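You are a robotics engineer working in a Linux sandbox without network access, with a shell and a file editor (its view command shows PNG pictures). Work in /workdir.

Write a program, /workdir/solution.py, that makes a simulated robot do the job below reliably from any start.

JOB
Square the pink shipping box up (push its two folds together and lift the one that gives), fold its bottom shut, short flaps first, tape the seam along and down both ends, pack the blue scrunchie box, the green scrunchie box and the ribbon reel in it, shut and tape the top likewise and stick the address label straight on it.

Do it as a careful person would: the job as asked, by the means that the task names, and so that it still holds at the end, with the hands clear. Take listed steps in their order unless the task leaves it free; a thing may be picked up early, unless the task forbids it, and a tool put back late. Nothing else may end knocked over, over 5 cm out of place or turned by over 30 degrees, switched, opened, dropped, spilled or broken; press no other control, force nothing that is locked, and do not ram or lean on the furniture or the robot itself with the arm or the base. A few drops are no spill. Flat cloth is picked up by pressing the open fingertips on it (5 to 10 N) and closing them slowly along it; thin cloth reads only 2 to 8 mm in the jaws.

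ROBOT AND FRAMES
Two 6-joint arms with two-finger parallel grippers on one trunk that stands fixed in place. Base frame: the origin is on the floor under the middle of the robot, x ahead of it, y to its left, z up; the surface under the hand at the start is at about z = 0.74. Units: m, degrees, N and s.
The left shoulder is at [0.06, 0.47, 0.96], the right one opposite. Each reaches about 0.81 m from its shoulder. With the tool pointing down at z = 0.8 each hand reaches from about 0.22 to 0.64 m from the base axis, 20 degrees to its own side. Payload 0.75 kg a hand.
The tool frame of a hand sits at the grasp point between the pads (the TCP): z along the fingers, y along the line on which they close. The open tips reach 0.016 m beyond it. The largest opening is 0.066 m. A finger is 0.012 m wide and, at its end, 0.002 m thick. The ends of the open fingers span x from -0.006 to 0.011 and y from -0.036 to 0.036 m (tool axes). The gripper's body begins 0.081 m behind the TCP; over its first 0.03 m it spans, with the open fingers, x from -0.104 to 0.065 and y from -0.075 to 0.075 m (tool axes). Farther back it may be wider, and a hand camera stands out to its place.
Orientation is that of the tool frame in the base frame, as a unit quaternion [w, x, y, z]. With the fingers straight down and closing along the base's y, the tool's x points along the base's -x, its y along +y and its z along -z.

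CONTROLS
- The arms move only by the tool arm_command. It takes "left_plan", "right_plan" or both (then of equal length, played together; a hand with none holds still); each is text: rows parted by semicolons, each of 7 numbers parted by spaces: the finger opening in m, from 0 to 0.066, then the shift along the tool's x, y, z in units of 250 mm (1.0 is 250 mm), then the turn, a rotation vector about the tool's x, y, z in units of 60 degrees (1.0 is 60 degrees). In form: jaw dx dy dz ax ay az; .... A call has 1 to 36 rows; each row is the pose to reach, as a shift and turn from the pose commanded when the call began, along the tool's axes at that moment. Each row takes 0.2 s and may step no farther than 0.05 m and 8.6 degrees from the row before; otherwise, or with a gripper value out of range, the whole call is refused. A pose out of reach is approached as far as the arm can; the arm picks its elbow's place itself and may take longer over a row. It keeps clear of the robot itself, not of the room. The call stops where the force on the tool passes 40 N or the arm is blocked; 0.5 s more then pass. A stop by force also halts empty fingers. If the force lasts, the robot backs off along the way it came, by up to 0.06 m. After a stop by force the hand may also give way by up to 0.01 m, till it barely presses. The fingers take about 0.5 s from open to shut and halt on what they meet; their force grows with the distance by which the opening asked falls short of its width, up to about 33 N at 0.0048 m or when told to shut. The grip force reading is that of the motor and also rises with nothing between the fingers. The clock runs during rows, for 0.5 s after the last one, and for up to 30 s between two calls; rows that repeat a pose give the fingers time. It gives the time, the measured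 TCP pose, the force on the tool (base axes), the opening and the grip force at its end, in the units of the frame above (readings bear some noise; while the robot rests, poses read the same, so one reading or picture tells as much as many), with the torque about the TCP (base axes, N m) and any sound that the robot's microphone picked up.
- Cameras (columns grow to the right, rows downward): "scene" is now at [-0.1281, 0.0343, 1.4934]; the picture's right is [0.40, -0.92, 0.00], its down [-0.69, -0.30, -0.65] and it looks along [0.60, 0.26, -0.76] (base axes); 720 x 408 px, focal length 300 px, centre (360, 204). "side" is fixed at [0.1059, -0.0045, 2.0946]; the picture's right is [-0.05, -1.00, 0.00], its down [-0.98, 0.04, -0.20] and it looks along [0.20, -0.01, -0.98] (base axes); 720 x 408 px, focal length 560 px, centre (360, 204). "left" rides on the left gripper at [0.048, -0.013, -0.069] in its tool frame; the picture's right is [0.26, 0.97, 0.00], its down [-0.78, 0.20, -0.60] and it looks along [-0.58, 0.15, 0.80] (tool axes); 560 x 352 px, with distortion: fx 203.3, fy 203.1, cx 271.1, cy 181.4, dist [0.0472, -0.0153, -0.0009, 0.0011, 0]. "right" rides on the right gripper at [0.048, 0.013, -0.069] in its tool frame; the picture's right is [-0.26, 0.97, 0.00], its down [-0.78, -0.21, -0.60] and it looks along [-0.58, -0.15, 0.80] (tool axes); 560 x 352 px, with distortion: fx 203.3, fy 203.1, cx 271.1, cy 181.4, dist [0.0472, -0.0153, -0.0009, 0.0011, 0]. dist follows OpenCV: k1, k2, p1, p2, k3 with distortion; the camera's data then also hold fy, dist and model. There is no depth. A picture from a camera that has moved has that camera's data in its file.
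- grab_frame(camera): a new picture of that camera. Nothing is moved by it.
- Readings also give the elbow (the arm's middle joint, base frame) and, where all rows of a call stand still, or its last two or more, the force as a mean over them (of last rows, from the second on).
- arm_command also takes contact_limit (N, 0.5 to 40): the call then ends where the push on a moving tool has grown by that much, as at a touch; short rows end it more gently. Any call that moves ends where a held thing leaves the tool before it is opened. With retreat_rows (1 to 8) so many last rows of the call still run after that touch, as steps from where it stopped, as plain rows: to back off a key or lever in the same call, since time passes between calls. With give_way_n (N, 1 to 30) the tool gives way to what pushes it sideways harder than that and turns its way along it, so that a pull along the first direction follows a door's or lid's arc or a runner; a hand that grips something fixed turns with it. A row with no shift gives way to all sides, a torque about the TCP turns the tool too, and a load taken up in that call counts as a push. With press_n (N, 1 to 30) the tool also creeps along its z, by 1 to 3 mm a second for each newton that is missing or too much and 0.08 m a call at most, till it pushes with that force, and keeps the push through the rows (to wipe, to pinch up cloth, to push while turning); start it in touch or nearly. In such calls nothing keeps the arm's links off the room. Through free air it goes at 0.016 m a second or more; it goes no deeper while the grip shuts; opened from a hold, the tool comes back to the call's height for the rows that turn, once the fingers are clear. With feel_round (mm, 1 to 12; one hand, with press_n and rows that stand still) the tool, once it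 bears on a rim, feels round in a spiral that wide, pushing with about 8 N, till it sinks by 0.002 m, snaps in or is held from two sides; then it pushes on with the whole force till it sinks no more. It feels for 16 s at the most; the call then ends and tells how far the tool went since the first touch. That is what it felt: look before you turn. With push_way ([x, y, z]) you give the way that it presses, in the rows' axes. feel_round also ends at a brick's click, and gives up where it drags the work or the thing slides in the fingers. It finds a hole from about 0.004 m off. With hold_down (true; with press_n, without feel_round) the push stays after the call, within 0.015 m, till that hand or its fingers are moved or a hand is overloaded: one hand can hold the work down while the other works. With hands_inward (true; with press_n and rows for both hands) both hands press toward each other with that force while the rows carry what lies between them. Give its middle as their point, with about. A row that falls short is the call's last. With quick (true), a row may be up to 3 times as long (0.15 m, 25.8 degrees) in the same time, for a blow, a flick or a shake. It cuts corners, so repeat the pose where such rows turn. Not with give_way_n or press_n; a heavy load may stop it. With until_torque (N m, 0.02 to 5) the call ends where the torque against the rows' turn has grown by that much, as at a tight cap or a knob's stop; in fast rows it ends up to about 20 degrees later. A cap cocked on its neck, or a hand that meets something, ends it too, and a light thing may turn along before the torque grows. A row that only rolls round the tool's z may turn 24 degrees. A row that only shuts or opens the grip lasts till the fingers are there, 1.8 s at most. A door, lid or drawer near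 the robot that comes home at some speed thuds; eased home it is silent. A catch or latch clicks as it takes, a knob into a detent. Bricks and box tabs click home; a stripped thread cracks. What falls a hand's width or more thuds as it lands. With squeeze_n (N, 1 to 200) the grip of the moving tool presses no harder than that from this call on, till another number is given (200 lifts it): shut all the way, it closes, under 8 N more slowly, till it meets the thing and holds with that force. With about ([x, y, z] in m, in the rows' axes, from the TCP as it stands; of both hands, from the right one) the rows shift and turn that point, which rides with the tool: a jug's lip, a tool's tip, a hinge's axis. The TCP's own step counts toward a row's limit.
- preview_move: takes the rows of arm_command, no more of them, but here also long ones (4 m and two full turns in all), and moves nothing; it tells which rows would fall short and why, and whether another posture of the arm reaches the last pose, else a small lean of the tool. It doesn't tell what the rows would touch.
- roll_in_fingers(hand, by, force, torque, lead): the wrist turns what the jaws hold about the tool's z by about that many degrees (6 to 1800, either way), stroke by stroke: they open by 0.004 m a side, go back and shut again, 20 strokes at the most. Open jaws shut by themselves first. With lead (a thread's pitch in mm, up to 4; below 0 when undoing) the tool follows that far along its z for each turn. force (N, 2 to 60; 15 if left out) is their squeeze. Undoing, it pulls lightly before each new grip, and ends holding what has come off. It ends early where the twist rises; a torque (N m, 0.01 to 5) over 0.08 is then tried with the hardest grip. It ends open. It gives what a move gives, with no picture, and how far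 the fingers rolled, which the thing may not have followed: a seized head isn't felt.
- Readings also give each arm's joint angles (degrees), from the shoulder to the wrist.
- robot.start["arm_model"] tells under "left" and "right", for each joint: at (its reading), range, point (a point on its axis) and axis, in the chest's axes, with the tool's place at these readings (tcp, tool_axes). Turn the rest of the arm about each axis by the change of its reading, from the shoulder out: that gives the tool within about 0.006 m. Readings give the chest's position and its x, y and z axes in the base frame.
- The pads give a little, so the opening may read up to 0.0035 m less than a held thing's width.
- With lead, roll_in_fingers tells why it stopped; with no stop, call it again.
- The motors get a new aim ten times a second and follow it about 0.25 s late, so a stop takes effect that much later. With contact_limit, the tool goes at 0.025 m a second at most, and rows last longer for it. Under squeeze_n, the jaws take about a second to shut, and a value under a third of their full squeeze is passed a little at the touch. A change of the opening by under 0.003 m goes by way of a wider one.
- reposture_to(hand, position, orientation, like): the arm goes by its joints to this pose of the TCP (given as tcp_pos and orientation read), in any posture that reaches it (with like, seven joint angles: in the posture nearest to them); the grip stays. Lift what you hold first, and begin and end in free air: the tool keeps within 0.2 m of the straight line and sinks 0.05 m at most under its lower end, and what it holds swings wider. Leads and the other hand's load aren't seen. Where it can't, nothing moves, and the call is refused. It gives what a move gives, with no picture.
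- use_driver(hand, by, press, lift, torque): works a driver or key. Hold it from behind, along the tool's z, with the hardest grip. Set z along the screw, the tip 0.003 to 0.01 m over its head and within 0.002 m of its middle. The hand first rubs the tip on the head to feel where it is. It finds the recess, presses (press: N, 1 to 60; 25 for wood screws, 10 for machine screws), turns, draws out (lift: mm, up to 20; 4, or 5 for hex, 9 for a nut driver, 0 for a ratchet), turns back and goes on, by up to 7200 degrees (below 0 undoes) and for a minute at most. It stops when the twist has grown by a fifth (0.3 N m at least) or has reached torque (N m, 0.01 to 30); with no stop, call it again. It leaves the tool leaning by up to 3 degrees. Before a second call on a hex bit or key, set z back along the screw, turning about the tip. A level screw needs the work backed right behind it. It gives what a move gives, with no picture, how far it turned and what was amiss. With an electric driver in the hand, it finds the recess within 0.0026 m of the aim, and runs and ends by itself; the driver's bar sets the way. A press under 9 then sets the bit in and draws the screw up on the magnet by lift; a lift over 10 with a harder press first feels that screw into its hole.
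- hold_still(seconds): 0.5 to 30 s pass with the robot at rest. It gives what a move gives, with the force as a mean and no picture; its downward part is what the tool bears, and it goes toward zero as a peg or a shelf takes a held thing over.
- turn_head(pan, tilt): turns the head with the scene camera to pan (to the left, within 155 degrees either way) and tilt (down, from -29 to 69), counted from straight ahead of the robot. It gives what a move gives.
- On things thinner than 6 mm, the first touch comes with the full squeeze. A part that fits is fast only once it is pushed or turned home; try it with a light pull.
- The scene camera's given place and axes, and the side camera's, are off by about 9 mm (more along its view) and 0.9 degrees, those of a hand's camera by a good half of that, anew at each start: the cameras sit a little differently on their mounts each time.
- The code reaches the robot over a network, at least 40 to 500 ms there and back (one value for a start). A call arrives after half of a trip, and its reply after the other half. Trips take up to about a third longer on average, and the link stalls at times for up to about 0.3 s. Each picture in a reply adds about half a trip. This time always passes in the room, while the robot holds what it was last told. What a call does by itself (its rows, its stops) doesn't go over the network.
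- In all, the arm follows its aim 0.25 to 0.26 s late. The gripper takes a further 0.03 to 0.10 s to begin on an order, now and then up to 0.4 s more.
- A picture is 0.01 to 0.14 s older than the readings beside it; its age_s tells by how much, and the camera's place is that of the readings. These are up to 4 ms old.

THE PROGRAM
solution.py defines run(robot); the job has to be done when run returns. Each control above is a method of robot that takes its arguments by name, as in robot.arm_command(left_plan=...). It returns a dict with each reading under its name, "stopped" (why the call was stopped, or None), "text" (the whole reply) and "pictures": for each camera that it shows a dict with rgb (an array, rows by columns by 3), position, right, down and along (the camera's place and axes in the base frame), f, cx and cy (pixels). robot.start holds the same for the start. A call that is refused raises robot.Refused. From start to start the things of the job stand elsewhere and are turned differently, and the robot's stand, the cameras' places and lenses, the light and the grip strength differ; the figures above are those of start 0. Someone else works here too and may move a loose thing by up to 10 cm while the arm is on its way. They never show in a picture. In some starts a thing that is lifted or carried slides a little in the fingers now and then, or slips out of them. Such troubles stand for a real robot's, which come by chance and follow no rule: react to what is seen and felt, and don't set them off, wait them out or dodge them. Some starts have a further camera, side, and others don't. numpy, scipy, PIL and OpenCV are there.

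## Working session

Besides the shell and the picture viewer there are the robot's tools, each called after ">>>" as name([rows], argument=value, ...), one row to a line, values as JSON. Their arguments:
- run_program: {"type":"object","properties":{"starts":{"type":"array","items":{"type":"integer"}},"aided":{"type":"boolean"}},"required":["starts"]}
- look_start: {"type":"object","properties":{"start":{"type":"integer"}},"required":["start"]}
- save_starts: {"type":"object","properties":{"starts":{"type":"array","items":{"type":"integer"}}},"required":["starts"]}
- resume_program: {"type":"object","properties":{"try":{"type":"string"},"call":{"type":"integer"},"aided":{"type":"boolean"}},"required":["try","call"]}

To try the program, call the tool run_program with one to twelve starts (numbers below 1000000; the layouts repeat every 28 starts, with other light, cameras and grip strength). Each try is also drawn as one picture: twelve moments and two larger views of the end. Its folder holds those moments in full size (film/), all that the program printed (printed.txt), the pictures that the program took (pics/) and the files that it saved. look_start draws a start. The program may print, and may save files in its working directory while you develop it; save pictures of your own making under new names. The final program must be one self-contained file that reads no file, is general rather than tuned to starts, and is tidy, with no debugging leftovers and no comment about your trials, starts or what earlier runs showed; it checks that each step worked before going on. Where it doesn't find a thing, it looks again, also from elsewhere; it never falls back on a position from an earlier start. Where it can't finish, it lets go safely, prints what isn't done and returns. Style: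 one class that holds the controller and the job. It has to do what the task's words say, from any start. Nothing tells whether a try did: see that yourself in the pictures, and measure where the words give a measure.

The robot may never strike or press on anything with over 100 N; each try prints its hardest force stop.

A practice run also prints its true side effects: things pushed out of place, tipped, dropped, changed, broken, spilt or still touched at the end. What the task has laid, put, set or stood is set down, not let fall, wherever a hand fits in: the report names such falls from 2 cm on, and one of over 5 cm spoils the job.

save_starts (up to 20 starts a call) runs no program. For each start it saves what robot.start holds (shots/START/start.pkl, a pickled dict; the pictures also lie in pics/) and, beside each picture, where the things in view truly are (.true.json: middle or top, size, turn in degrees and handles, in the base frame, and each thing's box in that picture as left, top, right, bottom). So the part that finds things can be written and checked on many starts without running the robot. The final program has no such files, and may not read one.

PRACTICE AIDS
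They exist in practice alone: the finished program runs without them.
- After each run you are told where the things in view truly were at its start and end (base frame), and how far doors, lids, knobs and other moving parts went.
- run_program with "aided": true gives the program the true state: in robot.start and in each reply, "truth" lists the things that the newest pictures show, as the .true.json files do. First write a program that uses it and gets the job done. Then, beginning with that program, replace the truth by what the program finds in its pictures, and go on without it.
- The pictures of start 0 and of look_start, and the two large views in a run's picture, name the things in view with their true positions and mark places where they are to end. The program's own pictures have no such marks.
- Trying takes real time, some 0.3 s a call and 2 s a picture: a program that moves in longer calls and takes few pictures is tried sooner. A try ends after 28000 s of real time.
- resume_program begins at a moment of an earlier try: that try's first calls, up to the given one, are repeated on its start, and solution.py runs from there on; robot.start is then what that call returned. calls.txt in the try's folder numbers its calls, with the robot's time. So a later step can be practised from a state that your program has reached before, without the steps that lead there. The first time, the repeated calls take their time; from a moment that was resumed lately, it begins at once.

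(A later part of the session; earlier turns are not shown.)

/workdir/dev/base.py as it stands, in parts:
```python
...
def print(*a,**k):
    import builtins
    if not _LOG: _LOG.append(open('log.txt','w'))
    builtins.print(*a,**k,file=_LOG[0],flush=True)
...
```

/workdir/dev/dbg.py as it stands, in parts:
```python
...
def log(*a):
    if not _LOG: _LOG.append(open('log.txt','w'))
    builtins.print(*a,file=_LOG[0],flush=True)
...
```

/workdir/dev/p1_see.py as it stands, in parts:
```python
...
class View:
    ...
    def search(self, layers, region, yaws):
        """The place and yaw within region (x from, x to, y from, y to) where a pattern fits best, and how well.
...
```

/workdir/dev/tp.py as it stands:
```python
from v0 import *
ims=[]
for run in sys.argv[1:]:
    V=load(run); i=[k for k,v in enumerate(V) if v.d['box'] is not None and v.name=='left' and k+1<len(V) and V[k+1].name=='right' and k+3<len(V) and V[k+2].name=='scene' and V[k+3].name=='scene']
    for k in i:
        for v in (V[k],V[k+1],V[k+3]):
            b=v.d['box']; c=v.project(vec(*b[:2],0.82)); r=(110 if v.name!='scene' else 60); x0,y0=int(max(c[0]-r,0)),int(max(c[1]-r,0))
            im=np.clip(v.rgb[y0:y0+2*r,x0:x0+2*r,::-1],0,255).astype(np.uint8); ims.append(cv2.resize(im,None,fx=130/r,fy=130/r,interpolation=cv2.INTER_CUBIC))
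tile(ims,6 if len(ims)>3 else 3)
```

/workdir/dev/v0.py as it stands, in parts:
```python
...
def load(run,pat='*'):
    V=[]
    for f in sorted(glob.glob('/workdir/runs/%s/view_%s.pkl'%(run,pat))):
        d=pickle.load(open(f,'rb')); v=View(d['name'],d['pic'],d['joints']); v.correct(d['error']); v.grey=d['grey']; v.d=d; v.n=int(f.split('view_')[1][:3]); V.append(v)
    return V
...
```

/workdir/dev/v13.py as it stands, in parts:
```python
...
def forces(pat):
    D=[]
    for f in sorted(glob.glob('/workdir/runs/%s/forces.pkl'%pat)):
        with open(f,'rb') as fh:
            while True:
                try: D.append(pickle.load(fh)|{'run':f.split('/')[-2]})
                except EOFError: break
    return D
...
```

View /workdir/tmp/a.png

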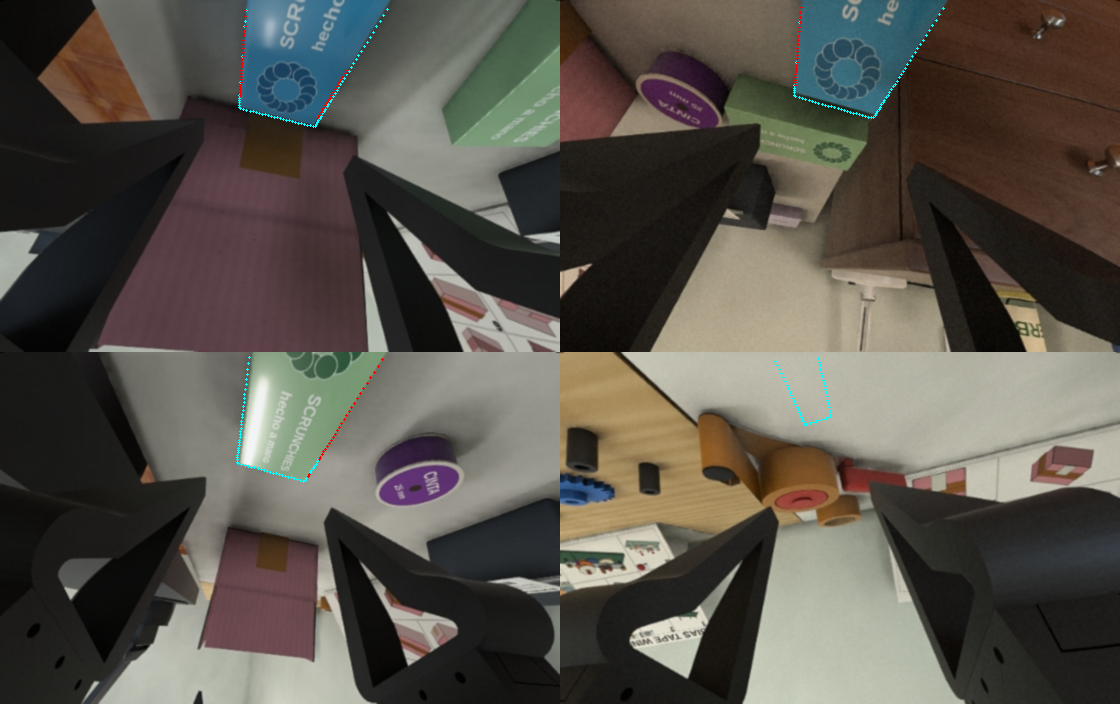

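```bash
cd /workdir/dev; cat > w2.py <<'E'
from v0 import *
V=load(sys.argv[1]); last=None
for v in V:
    g=[t for t in v.d['truth'] or [] if t['name']==sys.argv[2]]
    if g:
        s=(g[0]['centre'],g[0]['yaw'],g[0]['tilt'])
        if s!=last: print(v.n,v.name,round(v.d['t']),s)
        last=s
E
python3 w2.py 083_start5 'red tape gun'; grep -nE "roll|>>|==|gun" ../runs/083_start5/log.txt | cut -c1-170 | sed -n 1,60p
```

```text
5 scene 6 ([0.507, -0.498, 0.769], 4.0, 0)
138 scene 316 ([0.419, -0.324, 1.117], -66.0, 90)
140 scene 317 ([0.419, -0.324, 1.118], -65.0, 90)
147 scene 334 ([0.366, -0.201, 1.075], -68.0, 90)
160 left 380 ([0.51, -0.5, 0.769], 6.0, 0)
177 scene 409 ([0.43, -0.332, 1.117], -64.0, 90)
179 scene 411 ([0.429, -0.331, 1.118], -63.0, 90)
186 scene 428 ([0.372, -0.212, 1.074], -67.0, 89)
204 left 478 ([0.631, -0.527, 0.769], -126.0, 0)
1:== s1 call 39 measuring the table t88
2:   ERR flat box [4 5] 0.2 | blue box [7 4] -0.3 | green box [5 6] 0.5 | reel [3 4] 0.0 | gun [8 5] 1.2 | label [3 4] 1.6
4:== c call 62 
9:== s2 call 75 opening the box t158
15:== s3 call 85 standing it up t180
20:== s4 call 98 squaring it t204
23:== g0 call 104 
32:== s5 call 130 shutting its bottom t296
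33:   ERR gun [12 7] 1.7
34:   gun slip 0.4 [-1 -1 1 2 1] ag [86 62] model-true [-1 5 -5] fit-true [-3 8 -3] tilt 90
36:== t0 call 140 
37:   #141 roll aim [134 -45] at [131 -1 -48] w21.8 F [-0 -1 2] L [-0 3 0] 18 box [4 -8] -69 g[3 -8 4] 
38:   #142 roll aim [114 -2] at [103 -3 -3] w22.1 F [5 3 -11] L [-0 2 0] 19 box [0 -9] -69 g[5 -8 4] 
39:   #143 roll aim [24 6] at [30 1 5] w22.8 F [8 -6 -2] L [-1 2 0] 19 box [3 -8] -68 g[7 -6 6]  r r
41:   #148 roll aim [-104 3] at [-100 -1 1] w22.4 F [12 -6 -4] L [-0 1 3] 16 box [2 -8] -68 g[5 -4 7]  r r r r
42:   #149 roll aim [-135 -16] at [-136 -0 -16] w21.8 F [22 -10 -7] L [-0 1 3] 18 box [4 -8] -69 g[3 -2 5]  r
43:   #150 roll aim [-118 -17] at [-119 2 -20] w21.8 F [-29 10 -5] L [-0 1 3] 16 box [13 -7] -67 g[2 -4 4]  r
44:   #151 roll aim [-115 -44] at [-115 1 -46] w21.8 F [15 -9 -5] L [0 1 3] 17 box [16 -6] -66 g[1 -4 4]  r
45:   #152 roll aim [-143 40] at [-145 -1 38] w21.8 F [-16 9 1] L [0 1 3] 18 box [16 -6] -66 g[5 -5 3] 
46:   #153 >> heard: snap
47:   #153 roll aim [100 60] at [99 -0 59] w21.8 F [-5 9 2] L [0 1 3] 17 box [16 -6] -66 g[4 -9 2]  snap
52:   ERR gun [13 7] 2.0
53:   gun slip 0.5 [-2 -1 1 1 1] ag [86 63] model-true [-2 5 -5] fit-true [-3 8 -3] tilt 90
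55:== t0x call 179 
56:   #180 roll aim [134 -45] at [130 -2 -50] w21.8 F [0 -0 2] L [0 -1 -0] 18 box [3 -9] -66 g[3 -8 4] 
57:   #181 roll aim [112 -2] at [101 -1 -4] w22.1 F [3 2 -11] L [0 -1 0] 19 box [0 -10] -66 g[4 -8 4]  r
58:   #182 roll aim [24 5] at [27 -3 2] w24.1 F [6 -6 -2] L [0 -1 -0] 18 box [3 -9] -66 g[9 -6 7]  r r
60:   #187 roll aim [-104 2] at [-103 -6 -3] w23.8 F [11 -6 -4] L [0 4 3] 17 box [2 -8] -66 g[7 -4 8]  r r r r
61:   #188 roll aim [-135 -16] at [-138 -4 -20] w21.8 F [18 -9 -6] L [0 5 3] 18 box [2 -8] -66 g[4 -4 3]  r
62:   #189 roll aim [-116 -17] at [-120 -3 -22] w22.1 F [-12 3 -8] L [0 5 3] 18 box [15 -6] -64 g[3 -4 2]  r
63:   #190 roll aim [-113 -44] at [-116 -5 -51] w22.1 F [10 -8 -4] L [0 5 3] 17 box [17 -6] -63 g[3 -5 3]  r r
64:   #191 roll aim [-143 40] at [-145 -2 38] w21.8 F [-12 8 0] L [0 5 3] 18 box [17 -6] -63 g[6 -4 -3] 
65:   #192 >> heard: snap
66:   #192 roll aim [100 60] at [98 -2 58] w21.8 F [-3 10 2] L [0 5 3] 18 box [17 -6] -63 g[5 -8 -6]  snap
68:   #194 >> heard: thud | stopped in row 20 (right hand): the held thing left the tool; the commanded pose is now the measured one
71:== s6 call 208 taping its bottom t482
78:== s7 call 221 turning it over t529
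83:== s8 call 237 packing the blue box t560
88:== s9 call 253 packing the green box t594
93:== s10 call 269 packing the reel t626
96:== g1 call 275 
105:== s11 call 301 shutting its top t724
106:confirm gun False
107:FAILED #303 t731 the tape gun is no longer where it was take_gun:1477
108:confirm gun False
109:FAILED #308 t739 the tape gun is no longer where it was take_gun:1477
110:confirm gun False
111:FAILED #313 t748 the tape gun is no longer where it was take_gun:1477
112:FAILED #315 t752 the tape gun is no longer where it was take_gun:1477 < logged:1903 < persist:1772
114:confirm gun False
115:FAILED #323 t769 the tape gun is no longer where it was take_gun:1477
116:confirm gun False
117:FAILED #328 t778 the tape gun is no longer where it was take_gun:1477
118:confirm gun False
119:FAILED #333 t787 the tape gun is no longer where it was take_gun:1477
120:FAILED #335 t791 the tape gun is no longer where it was take_gun:1477 < logged:1903 < persist:1772
122:confirm gun False
123:FAILED #343 t807 the tape gun is no longer where it was take_gun:1477
124:confirm gun False
125:FAILED #348 t816 the tape gun is no longer where it was take_gun:1477
```

```bash
cd /workdir/dev; python3 tp.py 083_start4 083_start6 083_start7 083_start5 083_start10
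```

```text
(no output)
```

View /workdir/tmp/a.png

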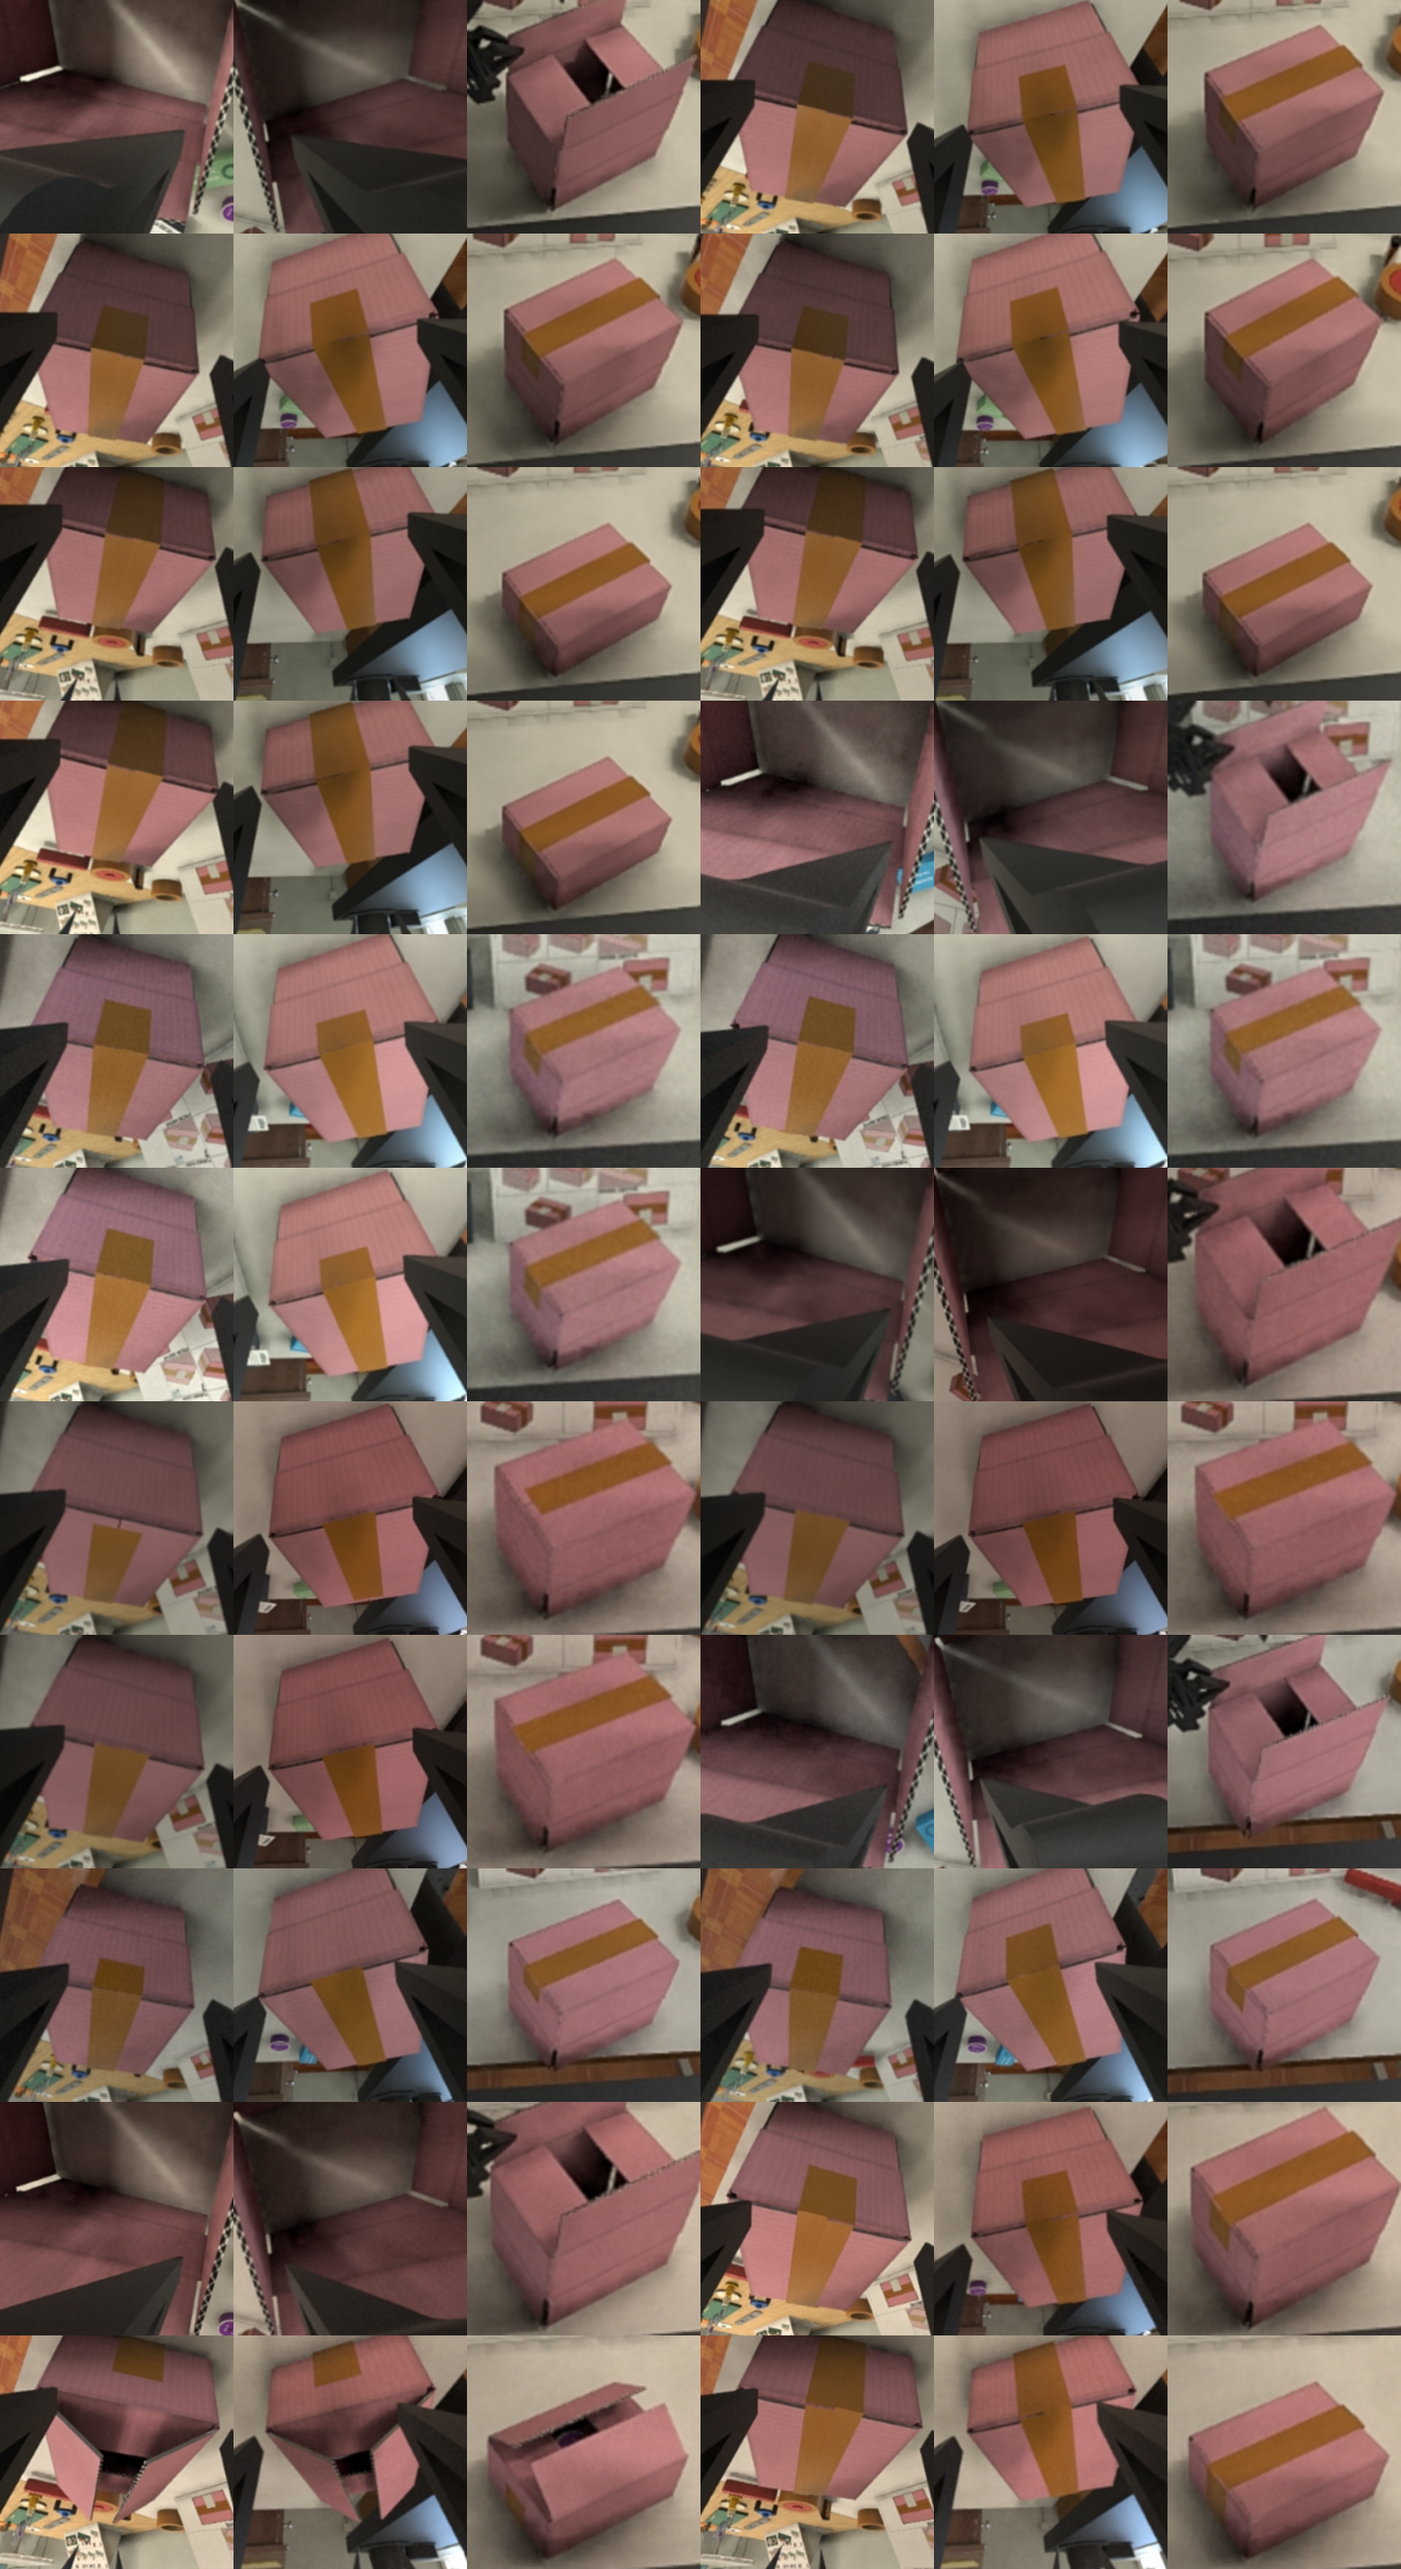

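```bash
cd /workdir/runs; for k in 7 10 6; do echo "--- $k"; grep -E "roll|>>|gun|^   tape" 083_start$k/log.txt | cut -c1-150 | sed -n "1,$([ $k = 10 ] && echo 42 || echo 14)p"; done
```

```text
--- 7
   ERR flat box [-3 1] -0.1 | blue box [1 -0] -1.7 | green box [1 1] -0.4 | reel [-4 1] 0.0 | gun [-2 1] 1.6 | label [-1 -2] -2.0
   ERR gun [1 2] 0.7
   gun slip -0.9 [-2 -0 0 -1 1] ag [80 71] model-true [-1 -2 -6] fit-true [-0 -3 -3] tilt 90
   #156 roll aim [134 -45] at [133 -0 -47] w21.9 F [-2 0 1] L [-0 2 1] 18 box [1 0] -68 g[1 2 2] 
   #157 roll aim [114 -2] at [102 1 -1] w22.3 F [4 2 -10] L [-0 2 1] 17 box [1 0] -68 g[2 2 3] 
   #158 roll aim [24 6] at [28 -1 5] w23.5 F [7 -5 -3] L [-0 3 1] 18 box [1 0] -68 g[4 3 4]  r r
   #163 roll aim [-104 3] at [-104 -0 2] w23.1 F [12 -5 -3] L [1 3 5] 18 box [1 0] -68 g[3 2 4]  r r r r
   #164 roll aim [-135 -16] at [-138 -0 -18] w21.9 F [21 -9 -8] L [1 3 5] 17 box [1 0] -68 g[1 0 -2] 
   #165 roll aim [-118 -17] at [-112 5 -19] w23.8 F [-24 11 -4] L [1 3 5] 18 box [1 0] -68 g[-1 -2 -8] 
   #166 roll aim [-115 -44] at [-111 1 -45] w24.1 F [10 -5 -3] L [1 3 5] 19 box [1 0] -68 g[-0 -3 -9] 
   #167 roll aim [-143 40] at [-142 1 38] w23.8 F [-15 7 -0] L [1 3 5] 18 box [1 0] -68 g[-4 -1 -6] 
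   #168 >> heard: snap
   #168 roll aim [100 60] at [100 -0 58] w23.1 F [-5 9 0] L [1 3 5] 18 box [1 0] -68 g[-3 0 -4]  snap
   #174 >> right hand out of reach, approached as far as the arm can: row 2 (row 2: the arm can't take that pose from this posture; short by 0.007 m a
--- 10
   ERR flat box [-4 -2] 0.3 | blue box [-3 -3] -0.7 | green box [-2 -2] 1.6 | reel [-6 -4] 0.0 | gun [0 -2] 2.3 | label [-7 -3] 0.6
   #127 >> left hand out of reach, approached as far as the arm can: row 1 (row 1: the arm can't take that pose from this posture; short by 0.0 m and 
   ERR gun [1 0] 1.3
   gun slip -0.2 [-4 -5 4 5 2] ag [81 67] model-true [5 -11 -9] fit-true [1 -1 -3] tilt 90
   #148 roll aim [134 -45] at [130 -1 -48] w21.8 F [1 -2 2] L [3 -3 0] 19 box [-1 2] -65 g[0 0 3] 
   #149 roll aim [114 -2] at [100 1 1] w22.1 F [4 4 -9] L [3 -3 0] 18 box [-1 2] -65 g[2 0 3]  r
   #150 roll aim [24 6] at [25 1 6] w23.0 F [8 -6 -2] L [3 -3 0] 18 box [-1 2] -65 g[2 0 3]  r r
   #155 roll aim [-104 3] at [-103 -1 3] w22.9 F [10 -5 -3] L [4 -2 4] 18 box [-3 2] -65 g[2 1 4]  r r r r
   #156 roll aim [-135 -16] at [-140 -1 -17] w21.8 F [16 -8 -7] L [5 -2 4] 18 box [-3 2] -65 g[3 2 -3]  r
   #157 roll aim [-118 -17] at [-119 2 -21] w22.9 F [-21 9 -4] L [5 -2 4] 18 box [-3 2] -65 g[2 -0 -7]  r
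   #158 roll aim [-115 -44] at [-115 -0 -46] w23.2 F [11 -7 -5] L [5 -2 4] 18 box [-3 2] -65 g[2 -1 -8]  r
   #159 roll aim [-143 40] at [-145 -4 36] w22.3 F [-13 8 0] L [5 -2 4] 17 box [-3 2] -65 g[-1 2 -8] 
   #160 >> heard: snap
   #160 roll aim [100 60] at [96 -2 57] w22.1 F [-3 9 2] L [5 -2 4] 19 box [-3 2] -65 g[-1 1 -7]  snap
   tape seam 9999999999999999999 left end 99999 right end 99999
   ERR gun [0 0] 1.7
   gun slip -2.5 [-2 -3 2 3 1] ag [64 7] model-true [4 -19 -9] fit-true [2 -15 -6] tilt 95
   #277 roll aim [134 -45] at [132 -4 -50] w21.8 F [0 0 -1] L [4 2 1] 15 box [-0 3] -65 g[-1 15 4] 
   #278 roll aim [114 -2] at [104 1 -2] w22.0 F [6 3 -9] L [4 2 1] 16 box [-0 3] -65 g[0 15 5] 
   #279 roll aim [24 6] at [26 -1 4] w23.4 F [7 -6 0] L [4 2 0] 16 box [-0 3] -65 g[1 15 6] 
   #284 roll aim [-104 3] at [-79 -0 -2] w24.3 F [20 -3 -3] L [2 2 4] 21 box [-4 2] -67 g[1 15 7] 
   #285 roll aim [-135 -16] at [-121 8 4] w24.3 F [20 -6 6] L [1 4 4] 18 box [-4 2] -67 g[-0 9 7] 
   #286 roll aim [-118 -17] at [-108 6 1] w22.1 F [-14 5 0] L [2 5 4] 18 box [-4 2] -67 g[-0 8 1] 
   #287 roll aim [-115 -44] at [-107 5 -20] w23.8 F [6 -3 10] L [2 5 4] 18 box [-4 2] -67 g[-2 8 7] 
   #288 roll aim [-143 40] at [-142 -3 39] w21.8 F [-11 5 -4] L [2 4 4] 20 box [-4 2] -67 g[-2 9 -5] 
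   #289 roll aim [100 60] at [99 -1 60] w21.8 F [-4 9 -1] L [2 4 4] 18 box [-3 2] -67 g[1 7 -9] 
   tape seam 0000000000000000000 left end 00000 right end 00000
   ERR gun [0 1] 1.4
   gun slip 0.1 [-3 -4 3 4 1] ag [74 38] model-true [4 -11 -8] fit-true [1 -3 -4] tilt 91
   #316 roll aim [134 -45] at [130 -3 -48] w21.8 F [0 0 0] L [3 -1 1] 16 box [-1 3] -67 g[-1 2 3] 
   #317 roll aim [112 -2] at [101 -1 -2] w22.3 F [4 3 -9] L [3 -1 1] 16 box [-1 3] -67 g[1 3 3]  r r
   #318 roll aim [24 5] at [26 -0 6] w24.3 F [7 -5 0] L [3 -1 0] 17 box [-1 3] -67 g[6 2 3]  r r
   #323 roll aim [-104 2] at [-103 -2 1] w24.1 F [9 -5 1] L [0 2 4] 20 box [-4 3] -67 g[6 2 3]  r r r r
   #324 roll aim [-135 -16] at [-139 -2 -18] w21.8 F [16 -7 -3] L [0 2 4] 20 box [-4 3] -67 g[4 1 -4]  r
   #325 roll aim [-116 -17] at [-115 1 -21] w23.6 F [-21 7 -7] L [0 2 4] 20 box [-4 3] -67 g[2 -0 -11]  r
   #326 roll aim [-113 -44] at [-114 -1 -47] w23.8 F [11 -6 -2] L [0 2 4] 19 box [-4 3] -67 g[2 -1 -11]  r snap, r
   #327 >> heard: snap
   #327 roll aim [-143 40] at [-142 -0 38] w22.7 F [-13 7 -3] L [0 3 4] 19 box [-4 3] -67 g[-1 2 -11]  snap
   #328 roll aim [100 60] at [101 -2 58] w22.3 F [-4 9 -1] L [0 3 4] 20 box [-4 3] -67 g[-3 2 -9] 
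   tape seam 9999999999999999999 left end 99999 right end 99889
   #347 rolled 12 e [1 -1 2] w1.1 ([0.58, 0.132, 0.821], 0.0, 0, [0.815, 0.827]) ([0.633, 0.132], -90.0) -67.0
--- 6
   ERR flat box [2 1] 0.4 | blue box [9 3] 0.7 | green box [6 1] -1.6 | reel [5 1] 0.0 | gun [2 -1] 1.7 | label [9 -0] 0.1
   #138 >> left hand out of reach, approached as far as the arm can: row 1 (row 1: the arm can't take that pose from this posture; short by 0.0 m and 
   ERR gun [8 7] 2.2
   gun slip 1.6 [-1 2 -1 -2 1] ag [70 40] model-true [3 -2 -10] fit-true [5 -4 -8] tilt 89
   #159 roll aim [134 -45] at [132 -1 -48] w21.8 F [1 -1 2] L [2 -1 0] 19 box [-3 -4] -67 g[-4 4 8] 
   #160 roll aim [114 -2] at [98 3 0] w22.3 F [3 2 -8] L [2 -1 0] 20 box [-3 -4] -67 g[-2 4 7]  r r
   #161 roll aim [24 6] at [24 0 6] w22.0 F [7 -5 -2] L [2 -1 0] 19 box [-3 -4] -67 g[-6 4 5]  r r r
   #166 roll aim [-104 3] at [-101 1 6] w22.0 F [11 -5 2] L [4 -1 4] 18 box [-3 -3] -67 g[-6 4 3]  r r r r
   #167 roll aim [-135 -16] at [-139 -1 -18] w21.8 F [19 -8 -6] L [4 -1 4] 18 box [-3 -3] -67 g[-7 4 1] 
   #168 roll aim [-118 -17] at [-121 -1 -21] w22.0 F [-4 -2 -10] L [4 -1 4] 18 box [2 -3] -67 g[-8 5 -1]  r
   #169 roll aim [-115 -44] at [-120 -2 -48] w21.8 F [7 -5 -3] L [4 -1 4] 18 box [1 -3] -66 g[-8 4 -1]  r r
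   #170 roll aim [-143 40] at [-145 -3 36] w21.8 F [-15 8 0] L [4 -1 4] 19 box [1 -3] -66 g[-6 4 4] 
   #171 >> heard: snap
   #171 roll aim [100 60] at [98 -1 57] w21.8 F [-4 9 1] L [4 -1 4] 19 box [1 -3] -66 g[-4 4 7]  snap
```

```bash
cd /workdir/runs; ls 083_start7/pics | wc -l; ls 083_start7/pics | sed -n '100,112p'; sed -n '155,167p' 083_start7/calls.txt | cut -c1-150; for k in 1 3 4 5 6 7 8 10 13 14 16; do python3 - <<E
import re
L=open('083_start$k/log.txt').read().split('\n'); cur=[]
for l in L:
    if 'gun slip' in l: cur=[l.split('slip')[1].split('ag')[0].strip(), 'ft'+l.split('fit-true')[1].replace(' tilt','')]; i=0
    elif ' roll aim' in l:
        at=re.search(r'at \[(.*?)\] w(\S+)',l); b=re.search(r'box \[(.*?)\]',l); g=re.search(r'g\[(.*?)\](.*)',l)
        if i in(1,3,5,6): cur.append('| %s w%s b%s g%s %s'%(at[1].replace(' ',','),at[2][1:],b[1].split()[0],g[1].split()[0]+','+g[1].split()[2],g[2].replace(' ','')))
        i+=1
    elif l.startswith('   tape'): print($k,*cur,re.sub(r'seam \d+|left end|right end| ','',l)[4:])
E
done
```

```text
158
155_right.png
175_right.json
175_right.png
182_scene.json
182_scene.png
184_scene.json
184_scene.png
191_scene.json
191_scene.png
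209_left.json
209_left.png
210_right.json
210_right.png
155 355.3 s grab_frame
156 357.4 s arm_command
157 360.6 s arm_command
158 365.9 s arm_command
159 367.7 s arm_command
160 369.6 s arm_command
161 372.2 s arm_command
162 372.3 s grab_frame
163 377.6 s arm_command
164 382.2 s arm_command
165 383.8 s arm_command
166 386.1 s arm_command
167 392.7 s arm_command
1 -2.0 [-3 -3 2 2 1] ft [4 4 -3] 88 | 106,2,0 w2.0 b-1 g-1,3 rr | -102,-0,2 w3.6 b-2 g1,4 rrrr | -119,0,-18 w2.0 b-2 g-2,-3 r | -115,-0,-48 w2.4 b-2 g-2,-3 r 9999988899
3 0.4 [-1 -4 2 4 0] ft [-1 3 -3] 90 | 104,1,1 w2.0 b-1 g3,4 rr | -101,-1,2 w2.7 b-2 g4,5 rrrr | -118,1,-20 w2.4 b-2 g-1,-1 r | -114,-1,-47 w2.9 b-2 g-1,-3 r 9999999999
3 -0.8 [-1 -3 2 2 0] ft [0 2 -4] 90 | 105,0,-1 w2.2 b-0 g3,4 rr | -102,-3,0 w3.1 b-5 g4,6 rrrr | -126,-2,-23 w1.8 b-0 g-1,1 r | -120,-4,-49 w1.8 b6 g0,1 rr 9999998888
4 -1.1 [-2 -1 1 0 1] ft [3 5 -8] 87 | 103,-1,-1 w2.1 b-0 g-0,8 r | -100,1,0 w2.8 b-2 g-2,7 rrrr | -118,3,-19 w2.4 b-2 g-4,-1 r | -114,1,-49 w2.4 b-2 g-5,-2 r 0000099999
4 -0.7 [-2 -0 0 -0 1] ft [2 5 -8] 87 | 101,0,0 w2.1 b-0 g-1,8 rr | -100,-2,0 w3.1 b-2 g-2,7 rrrr | -115,-1,-20 w1.8 b9 g-5,1 r | -112,-1,-50 w1.8 b10 g-5,1 rr 4322199999
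4 -0.5 [-2 0 0 -1 1] ft [2 5 -9] 87 | 99,1,-1 w2.4 b-0 g0,10 rr | -100,-1,-1 w3.1 b-2 g-2,8 rrrr | -118,2,-22 w1.8 b6 g-5,2 r | -112,1,-48 w1.8 b11 g-5,1 rr 5433499999
4 -1.0 [-1 -0 0 -0 0] ft [2 5 -8] 88 | 102,3,1 w2.1 b1 g0,7 rr | -101,1,5 w1.8 b-3 g-5,5 rrrr | -119,-2,-20 w2.1 b-3 g-6,1 r | -114,-0,-47 w2.4 b-3 g-7,-1 r 2234599999
4 -0.6 [-2 -1 0 0 1] ft [1 3 -8] 88 | 99,2,1 w2.4 b1 g-0,8 rr | -100,-0,5 w1.8 b-3 g-4,5 rrrr | -114,2,-18 w2.4 b-3 g-6,-0 r | -112,0,-45 w2.4 b-2 g-7,-2 r 2323499999
4 -0.6 [-2 -1 1 0 1] ft [2 4 -10] 88 | 94,2,2 w2.8 b1 g0,9 rr | -101,2,5 w1.8 b-2 g-5,5 rrrr | -115,-2,-20 w2.4 b-2 g-7,1 r | -111,-0,-48 w2.8 b-2 g-7,-1 rsnap,r 1232399999
5 0.4 [-1 -1 1 2 1] ft [-3 8 -3] 90 | 103,-3,-3 w2.1 b0 g5,4  | -100,-1,1 w2.4 b2 g5,7 rrrr | -119,2,-20 w1.8 b13 g2,4 r | -115,1,-46 w1.8 b16 g1,4 r 9999900000
5 0.5 [-2 -1 1 1 1] ft [-3 8 -3] 90 | 101,-1,-4 w2.1 b0 g4,4 r | -103,-6,-3 w3.8 b2 g7,8 rrrr | -120,-3,-22 w2.1 b15 g3,2 r | -116,-5,-51 w2.1 b17 g3,3 rr 9999999999
6 1.6 [-1 2 -1 -2 1] ft [5 -4 -8] 89 | 98,3,0 w2.3 b-3 g-2,7 rr | -101,1,6 w2.0 b-3 g-6,3 rrrr | -121,-1,-21 w2.0 b2 g-8,-1 r | -120,-2,-48 w1.8 b1 g-8,-1 rr 9999987880
6 -1.0 [-2 2 -1 -3 2] ft [5 -3 -8] 87 | 98,2,1 w2.4 b-3 g-3,8 rr | -101,3,7 w1.8 b-3 g-7,3 rrrr | -116,2,-19 w2.4 b-3 g-8,-3 r | -114,1,-46 w2.6 b-3 g-9,-5 r 9999988890
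6 0.6 [-3 1 -0 -3 2] ft [5 -3 -9] 88 | 95,3,1 w2.7 b-2 g-2,8 rr | -102,4,8 w1.8 b-3 g-7,2 rrrr | -115,3,-22 w2.6 b-3 g-8,-4 r | -113,1,-47 w2.7 b-3 g-8,-5 r 9999988880
7 -0.9 [-2 -0 0 -1 1] ft [-0 -3 -3] 90 | 102,1,-1 w2.3 b1 g2,3  | -104,-0,2 w3.1 b1 g3,4 rrrr | -112,5,-19 w3.8 b1 g-1,-8  | -111,1,-45 w4.1 b1 g-0,-9  0000000000
7 -1.0 [-2 -0 1 -1 1] ft [-0 -3 -2] 90 | 99,0,-2 w2.4 b2 g3,3  | -103,-1,-2 w4.3 b1 g5,5 rrrr | -111,2,-20 w4.1 b1 g0,-10  | -109,1,-47 w4.5 b1 g0,-11  0000000000
7 -0.1 [-1 -0 1 -0 1] ft [-1 -3 -2] 91 | 99,0,-2 w2.4 b2 g4,3  | -104,-1,-0 w4.0 b1 g6,5 rrrr | -112,2,-20 w4.0 b1 g2,-9  | -108,1,-45 w4.7 b1 g2,-12  0000000000
8 -0.1 [-2 0 0 -1 1] ft [2 -3 -1] 90 | 106,0,-1 w2.1 b-1 g0,2 rr | -102,1,5 w2.6 b-2 g2,3 rrrr | -116,3,-19 w2.6 b-2 g-1,-4 r | -114,0,-45 w2.9 b-2 g-1,-6 r 9999999999
10 -0.2 [-4 -5 4 5 2] ft [1 -1 -3] 90 | 100,1,1 w2.1 b-1 g2,3 r | -103,-1,3 w2.9 b-3 g2,4 rrrr | -119,2,-21 w2.9 b-3 g2,-7 r | -115,-0,-46 w3.2 b-3 g2,-8 r 9999999999
10 -2.5 [-2 -3 2 3 1] ft [2 -15 -6] 95 | 104,1,-2 w2.0 b-0 g0,5  | -79,-0,-2 w4.3 b-4 g1,7  | -108,6,1 w2.1 b-4 g-0,1  | -107,5,-20 w3.8 b-4 g-2,7  0000000000
10 0.1 [-3 -4 3 4 1] ft [1 -3 -4] 91 | 101,-1,-2 w2.3 b-1 g1,3 rr | -103,-2,1 w4.1 b-4 g6,3 rrrr | -115,1,-21 w3.6 b-4 g2,-11 r | -114,-1,-47 w3.8 b-4 g2,-11 rsnap,r 9999999889
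13 0.5 [-1 -2 1 2 1] ft [3 -2 -4] 91 | 103,1,2 w2.1 b1 g-1,5 rr | -102,-0,5 w2.1 b-1 g-2,3 rrrr | -118,1,-19 w2.1 b-1 g-4,-2 r | -116,-1,-47 w2.4 b-1 g-4,-3 r 9999988888
14 -1.8 [-3 -0 1 -0 2] ft [-6 -5 -1] 89 | 105,0,-1 w2.1 b7 g7,2 rr | -105,-4,1 w3.8 b6 g9,4 rrrr | -117,0,-21 w3.1 b7 g5,-6 r | -115,-2,-48 w3.8 b7 g5,-7  7777699999
14 -0.4 [-4 -2 2 1 3] ft [-6 -6 -3] 91 | 105,-0,-2 w2.1 b9 g8,3 rr | -100,-1,5 w2.1 b6 g6,3 rrrr | -117,4,-17 w2.8 b6 g5,-4 r | -112,3,-40 w3.4 b6 g6,-6 rsnap,r 7788889988
16 0.4 [-0 -1 0 1 0] ft [-3 -6 -3] 91 | 105,0,-2 w2.0 b2 g5,3 r | -100,-0,4 w2.3 b1 g4,4 rrrr | -118,-0,-20 w2.6 b1 g1,-2 r | -114,-1,-46 w2.8 b1 g1,-3 r 9999999999
```

```bash
cd /workdir/dev; cat > w3.py <<'E'
from v0 import *
V=load('083_start7')
for v in V:
    if v.n in(153,155,162):
        for t in v.d['truth']:
            if 'gun' in t['name'] or 'tape' in t['name']: print(v.n,t)
E
python3 w3.py; ls ../runs/083_start7/pics | grep -c side; python3 - <<'E'
import pickle,glob
for k in (1,3,4,5,6,7,8,10,13,14,16):
    f=open('/workdir/runs/083_start%d/forces.pkl'%k,'rb'); R=[]
    try:
        while 1: R.append(pickle.load(f))
    except EOFError: pass
    w=[r['w'] for r in R if r['h']=='right' and r['carried'] and r['carried'][0]>0.2]
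    print(k,'%.1f %.1f'%(1e3*w[0],1e3*w[1]))
E
ls ../shots | head -30; ls ../runs/083_start7/film
```

```text
153 {'name': 'red tape gun', 'centre': [0.425, -0.323, 1.118], 'size': [0.307, 0.125, 0.058], 'yaw': -68.0, 'tilt': 90, 'foot_top_z': [0.955, 1.28], 'handles': [[0.412, -0.291, 1.206]]}
155 {'name': 'red tape gun', 'centre': [0.424, -0.323, 1.119], 'size': [0.307, 0.125, 0.058], 'yaw': -68.0, 'tilt': 90, 'foot_top_z': [0.956, 1.281], 'handles': [[0.411, -0.291, 1.207]]}
162 {'name': 'red tape gun', 'centre': [0.374, -0.195, 1.074], 'size': [0.307, 0.125, 0.058], 'yaw': -66.0, 'tilt': 90, 'foot_top_z': [0.909, 1.239], 'handles': [[0.35, -0.141, 1.149]]}
2
1 21.7 21.7
3 21.8 21.8
4 21.8 21.8
5 21.8 21.8
6 21.8 21.8
7 21.9 21.9
8 21.8 21.8
10 21.8 21.8
13 21.8 21.8
14 21.8 21.8
16 21.8 21.8
0
1
10
11
12
13
14
15
16
17
18
19
2
20
21
22
23
24
25
26
27
3
4
5
6
7
8
9
00_0s.png
01_45s.png
02_93s.png
03_143s.png
04_211s.png
05_297s.png
06_414s.png
07_447s.png
08_515s.png
09_516s.png
10_589s.png
11_608s.png
```

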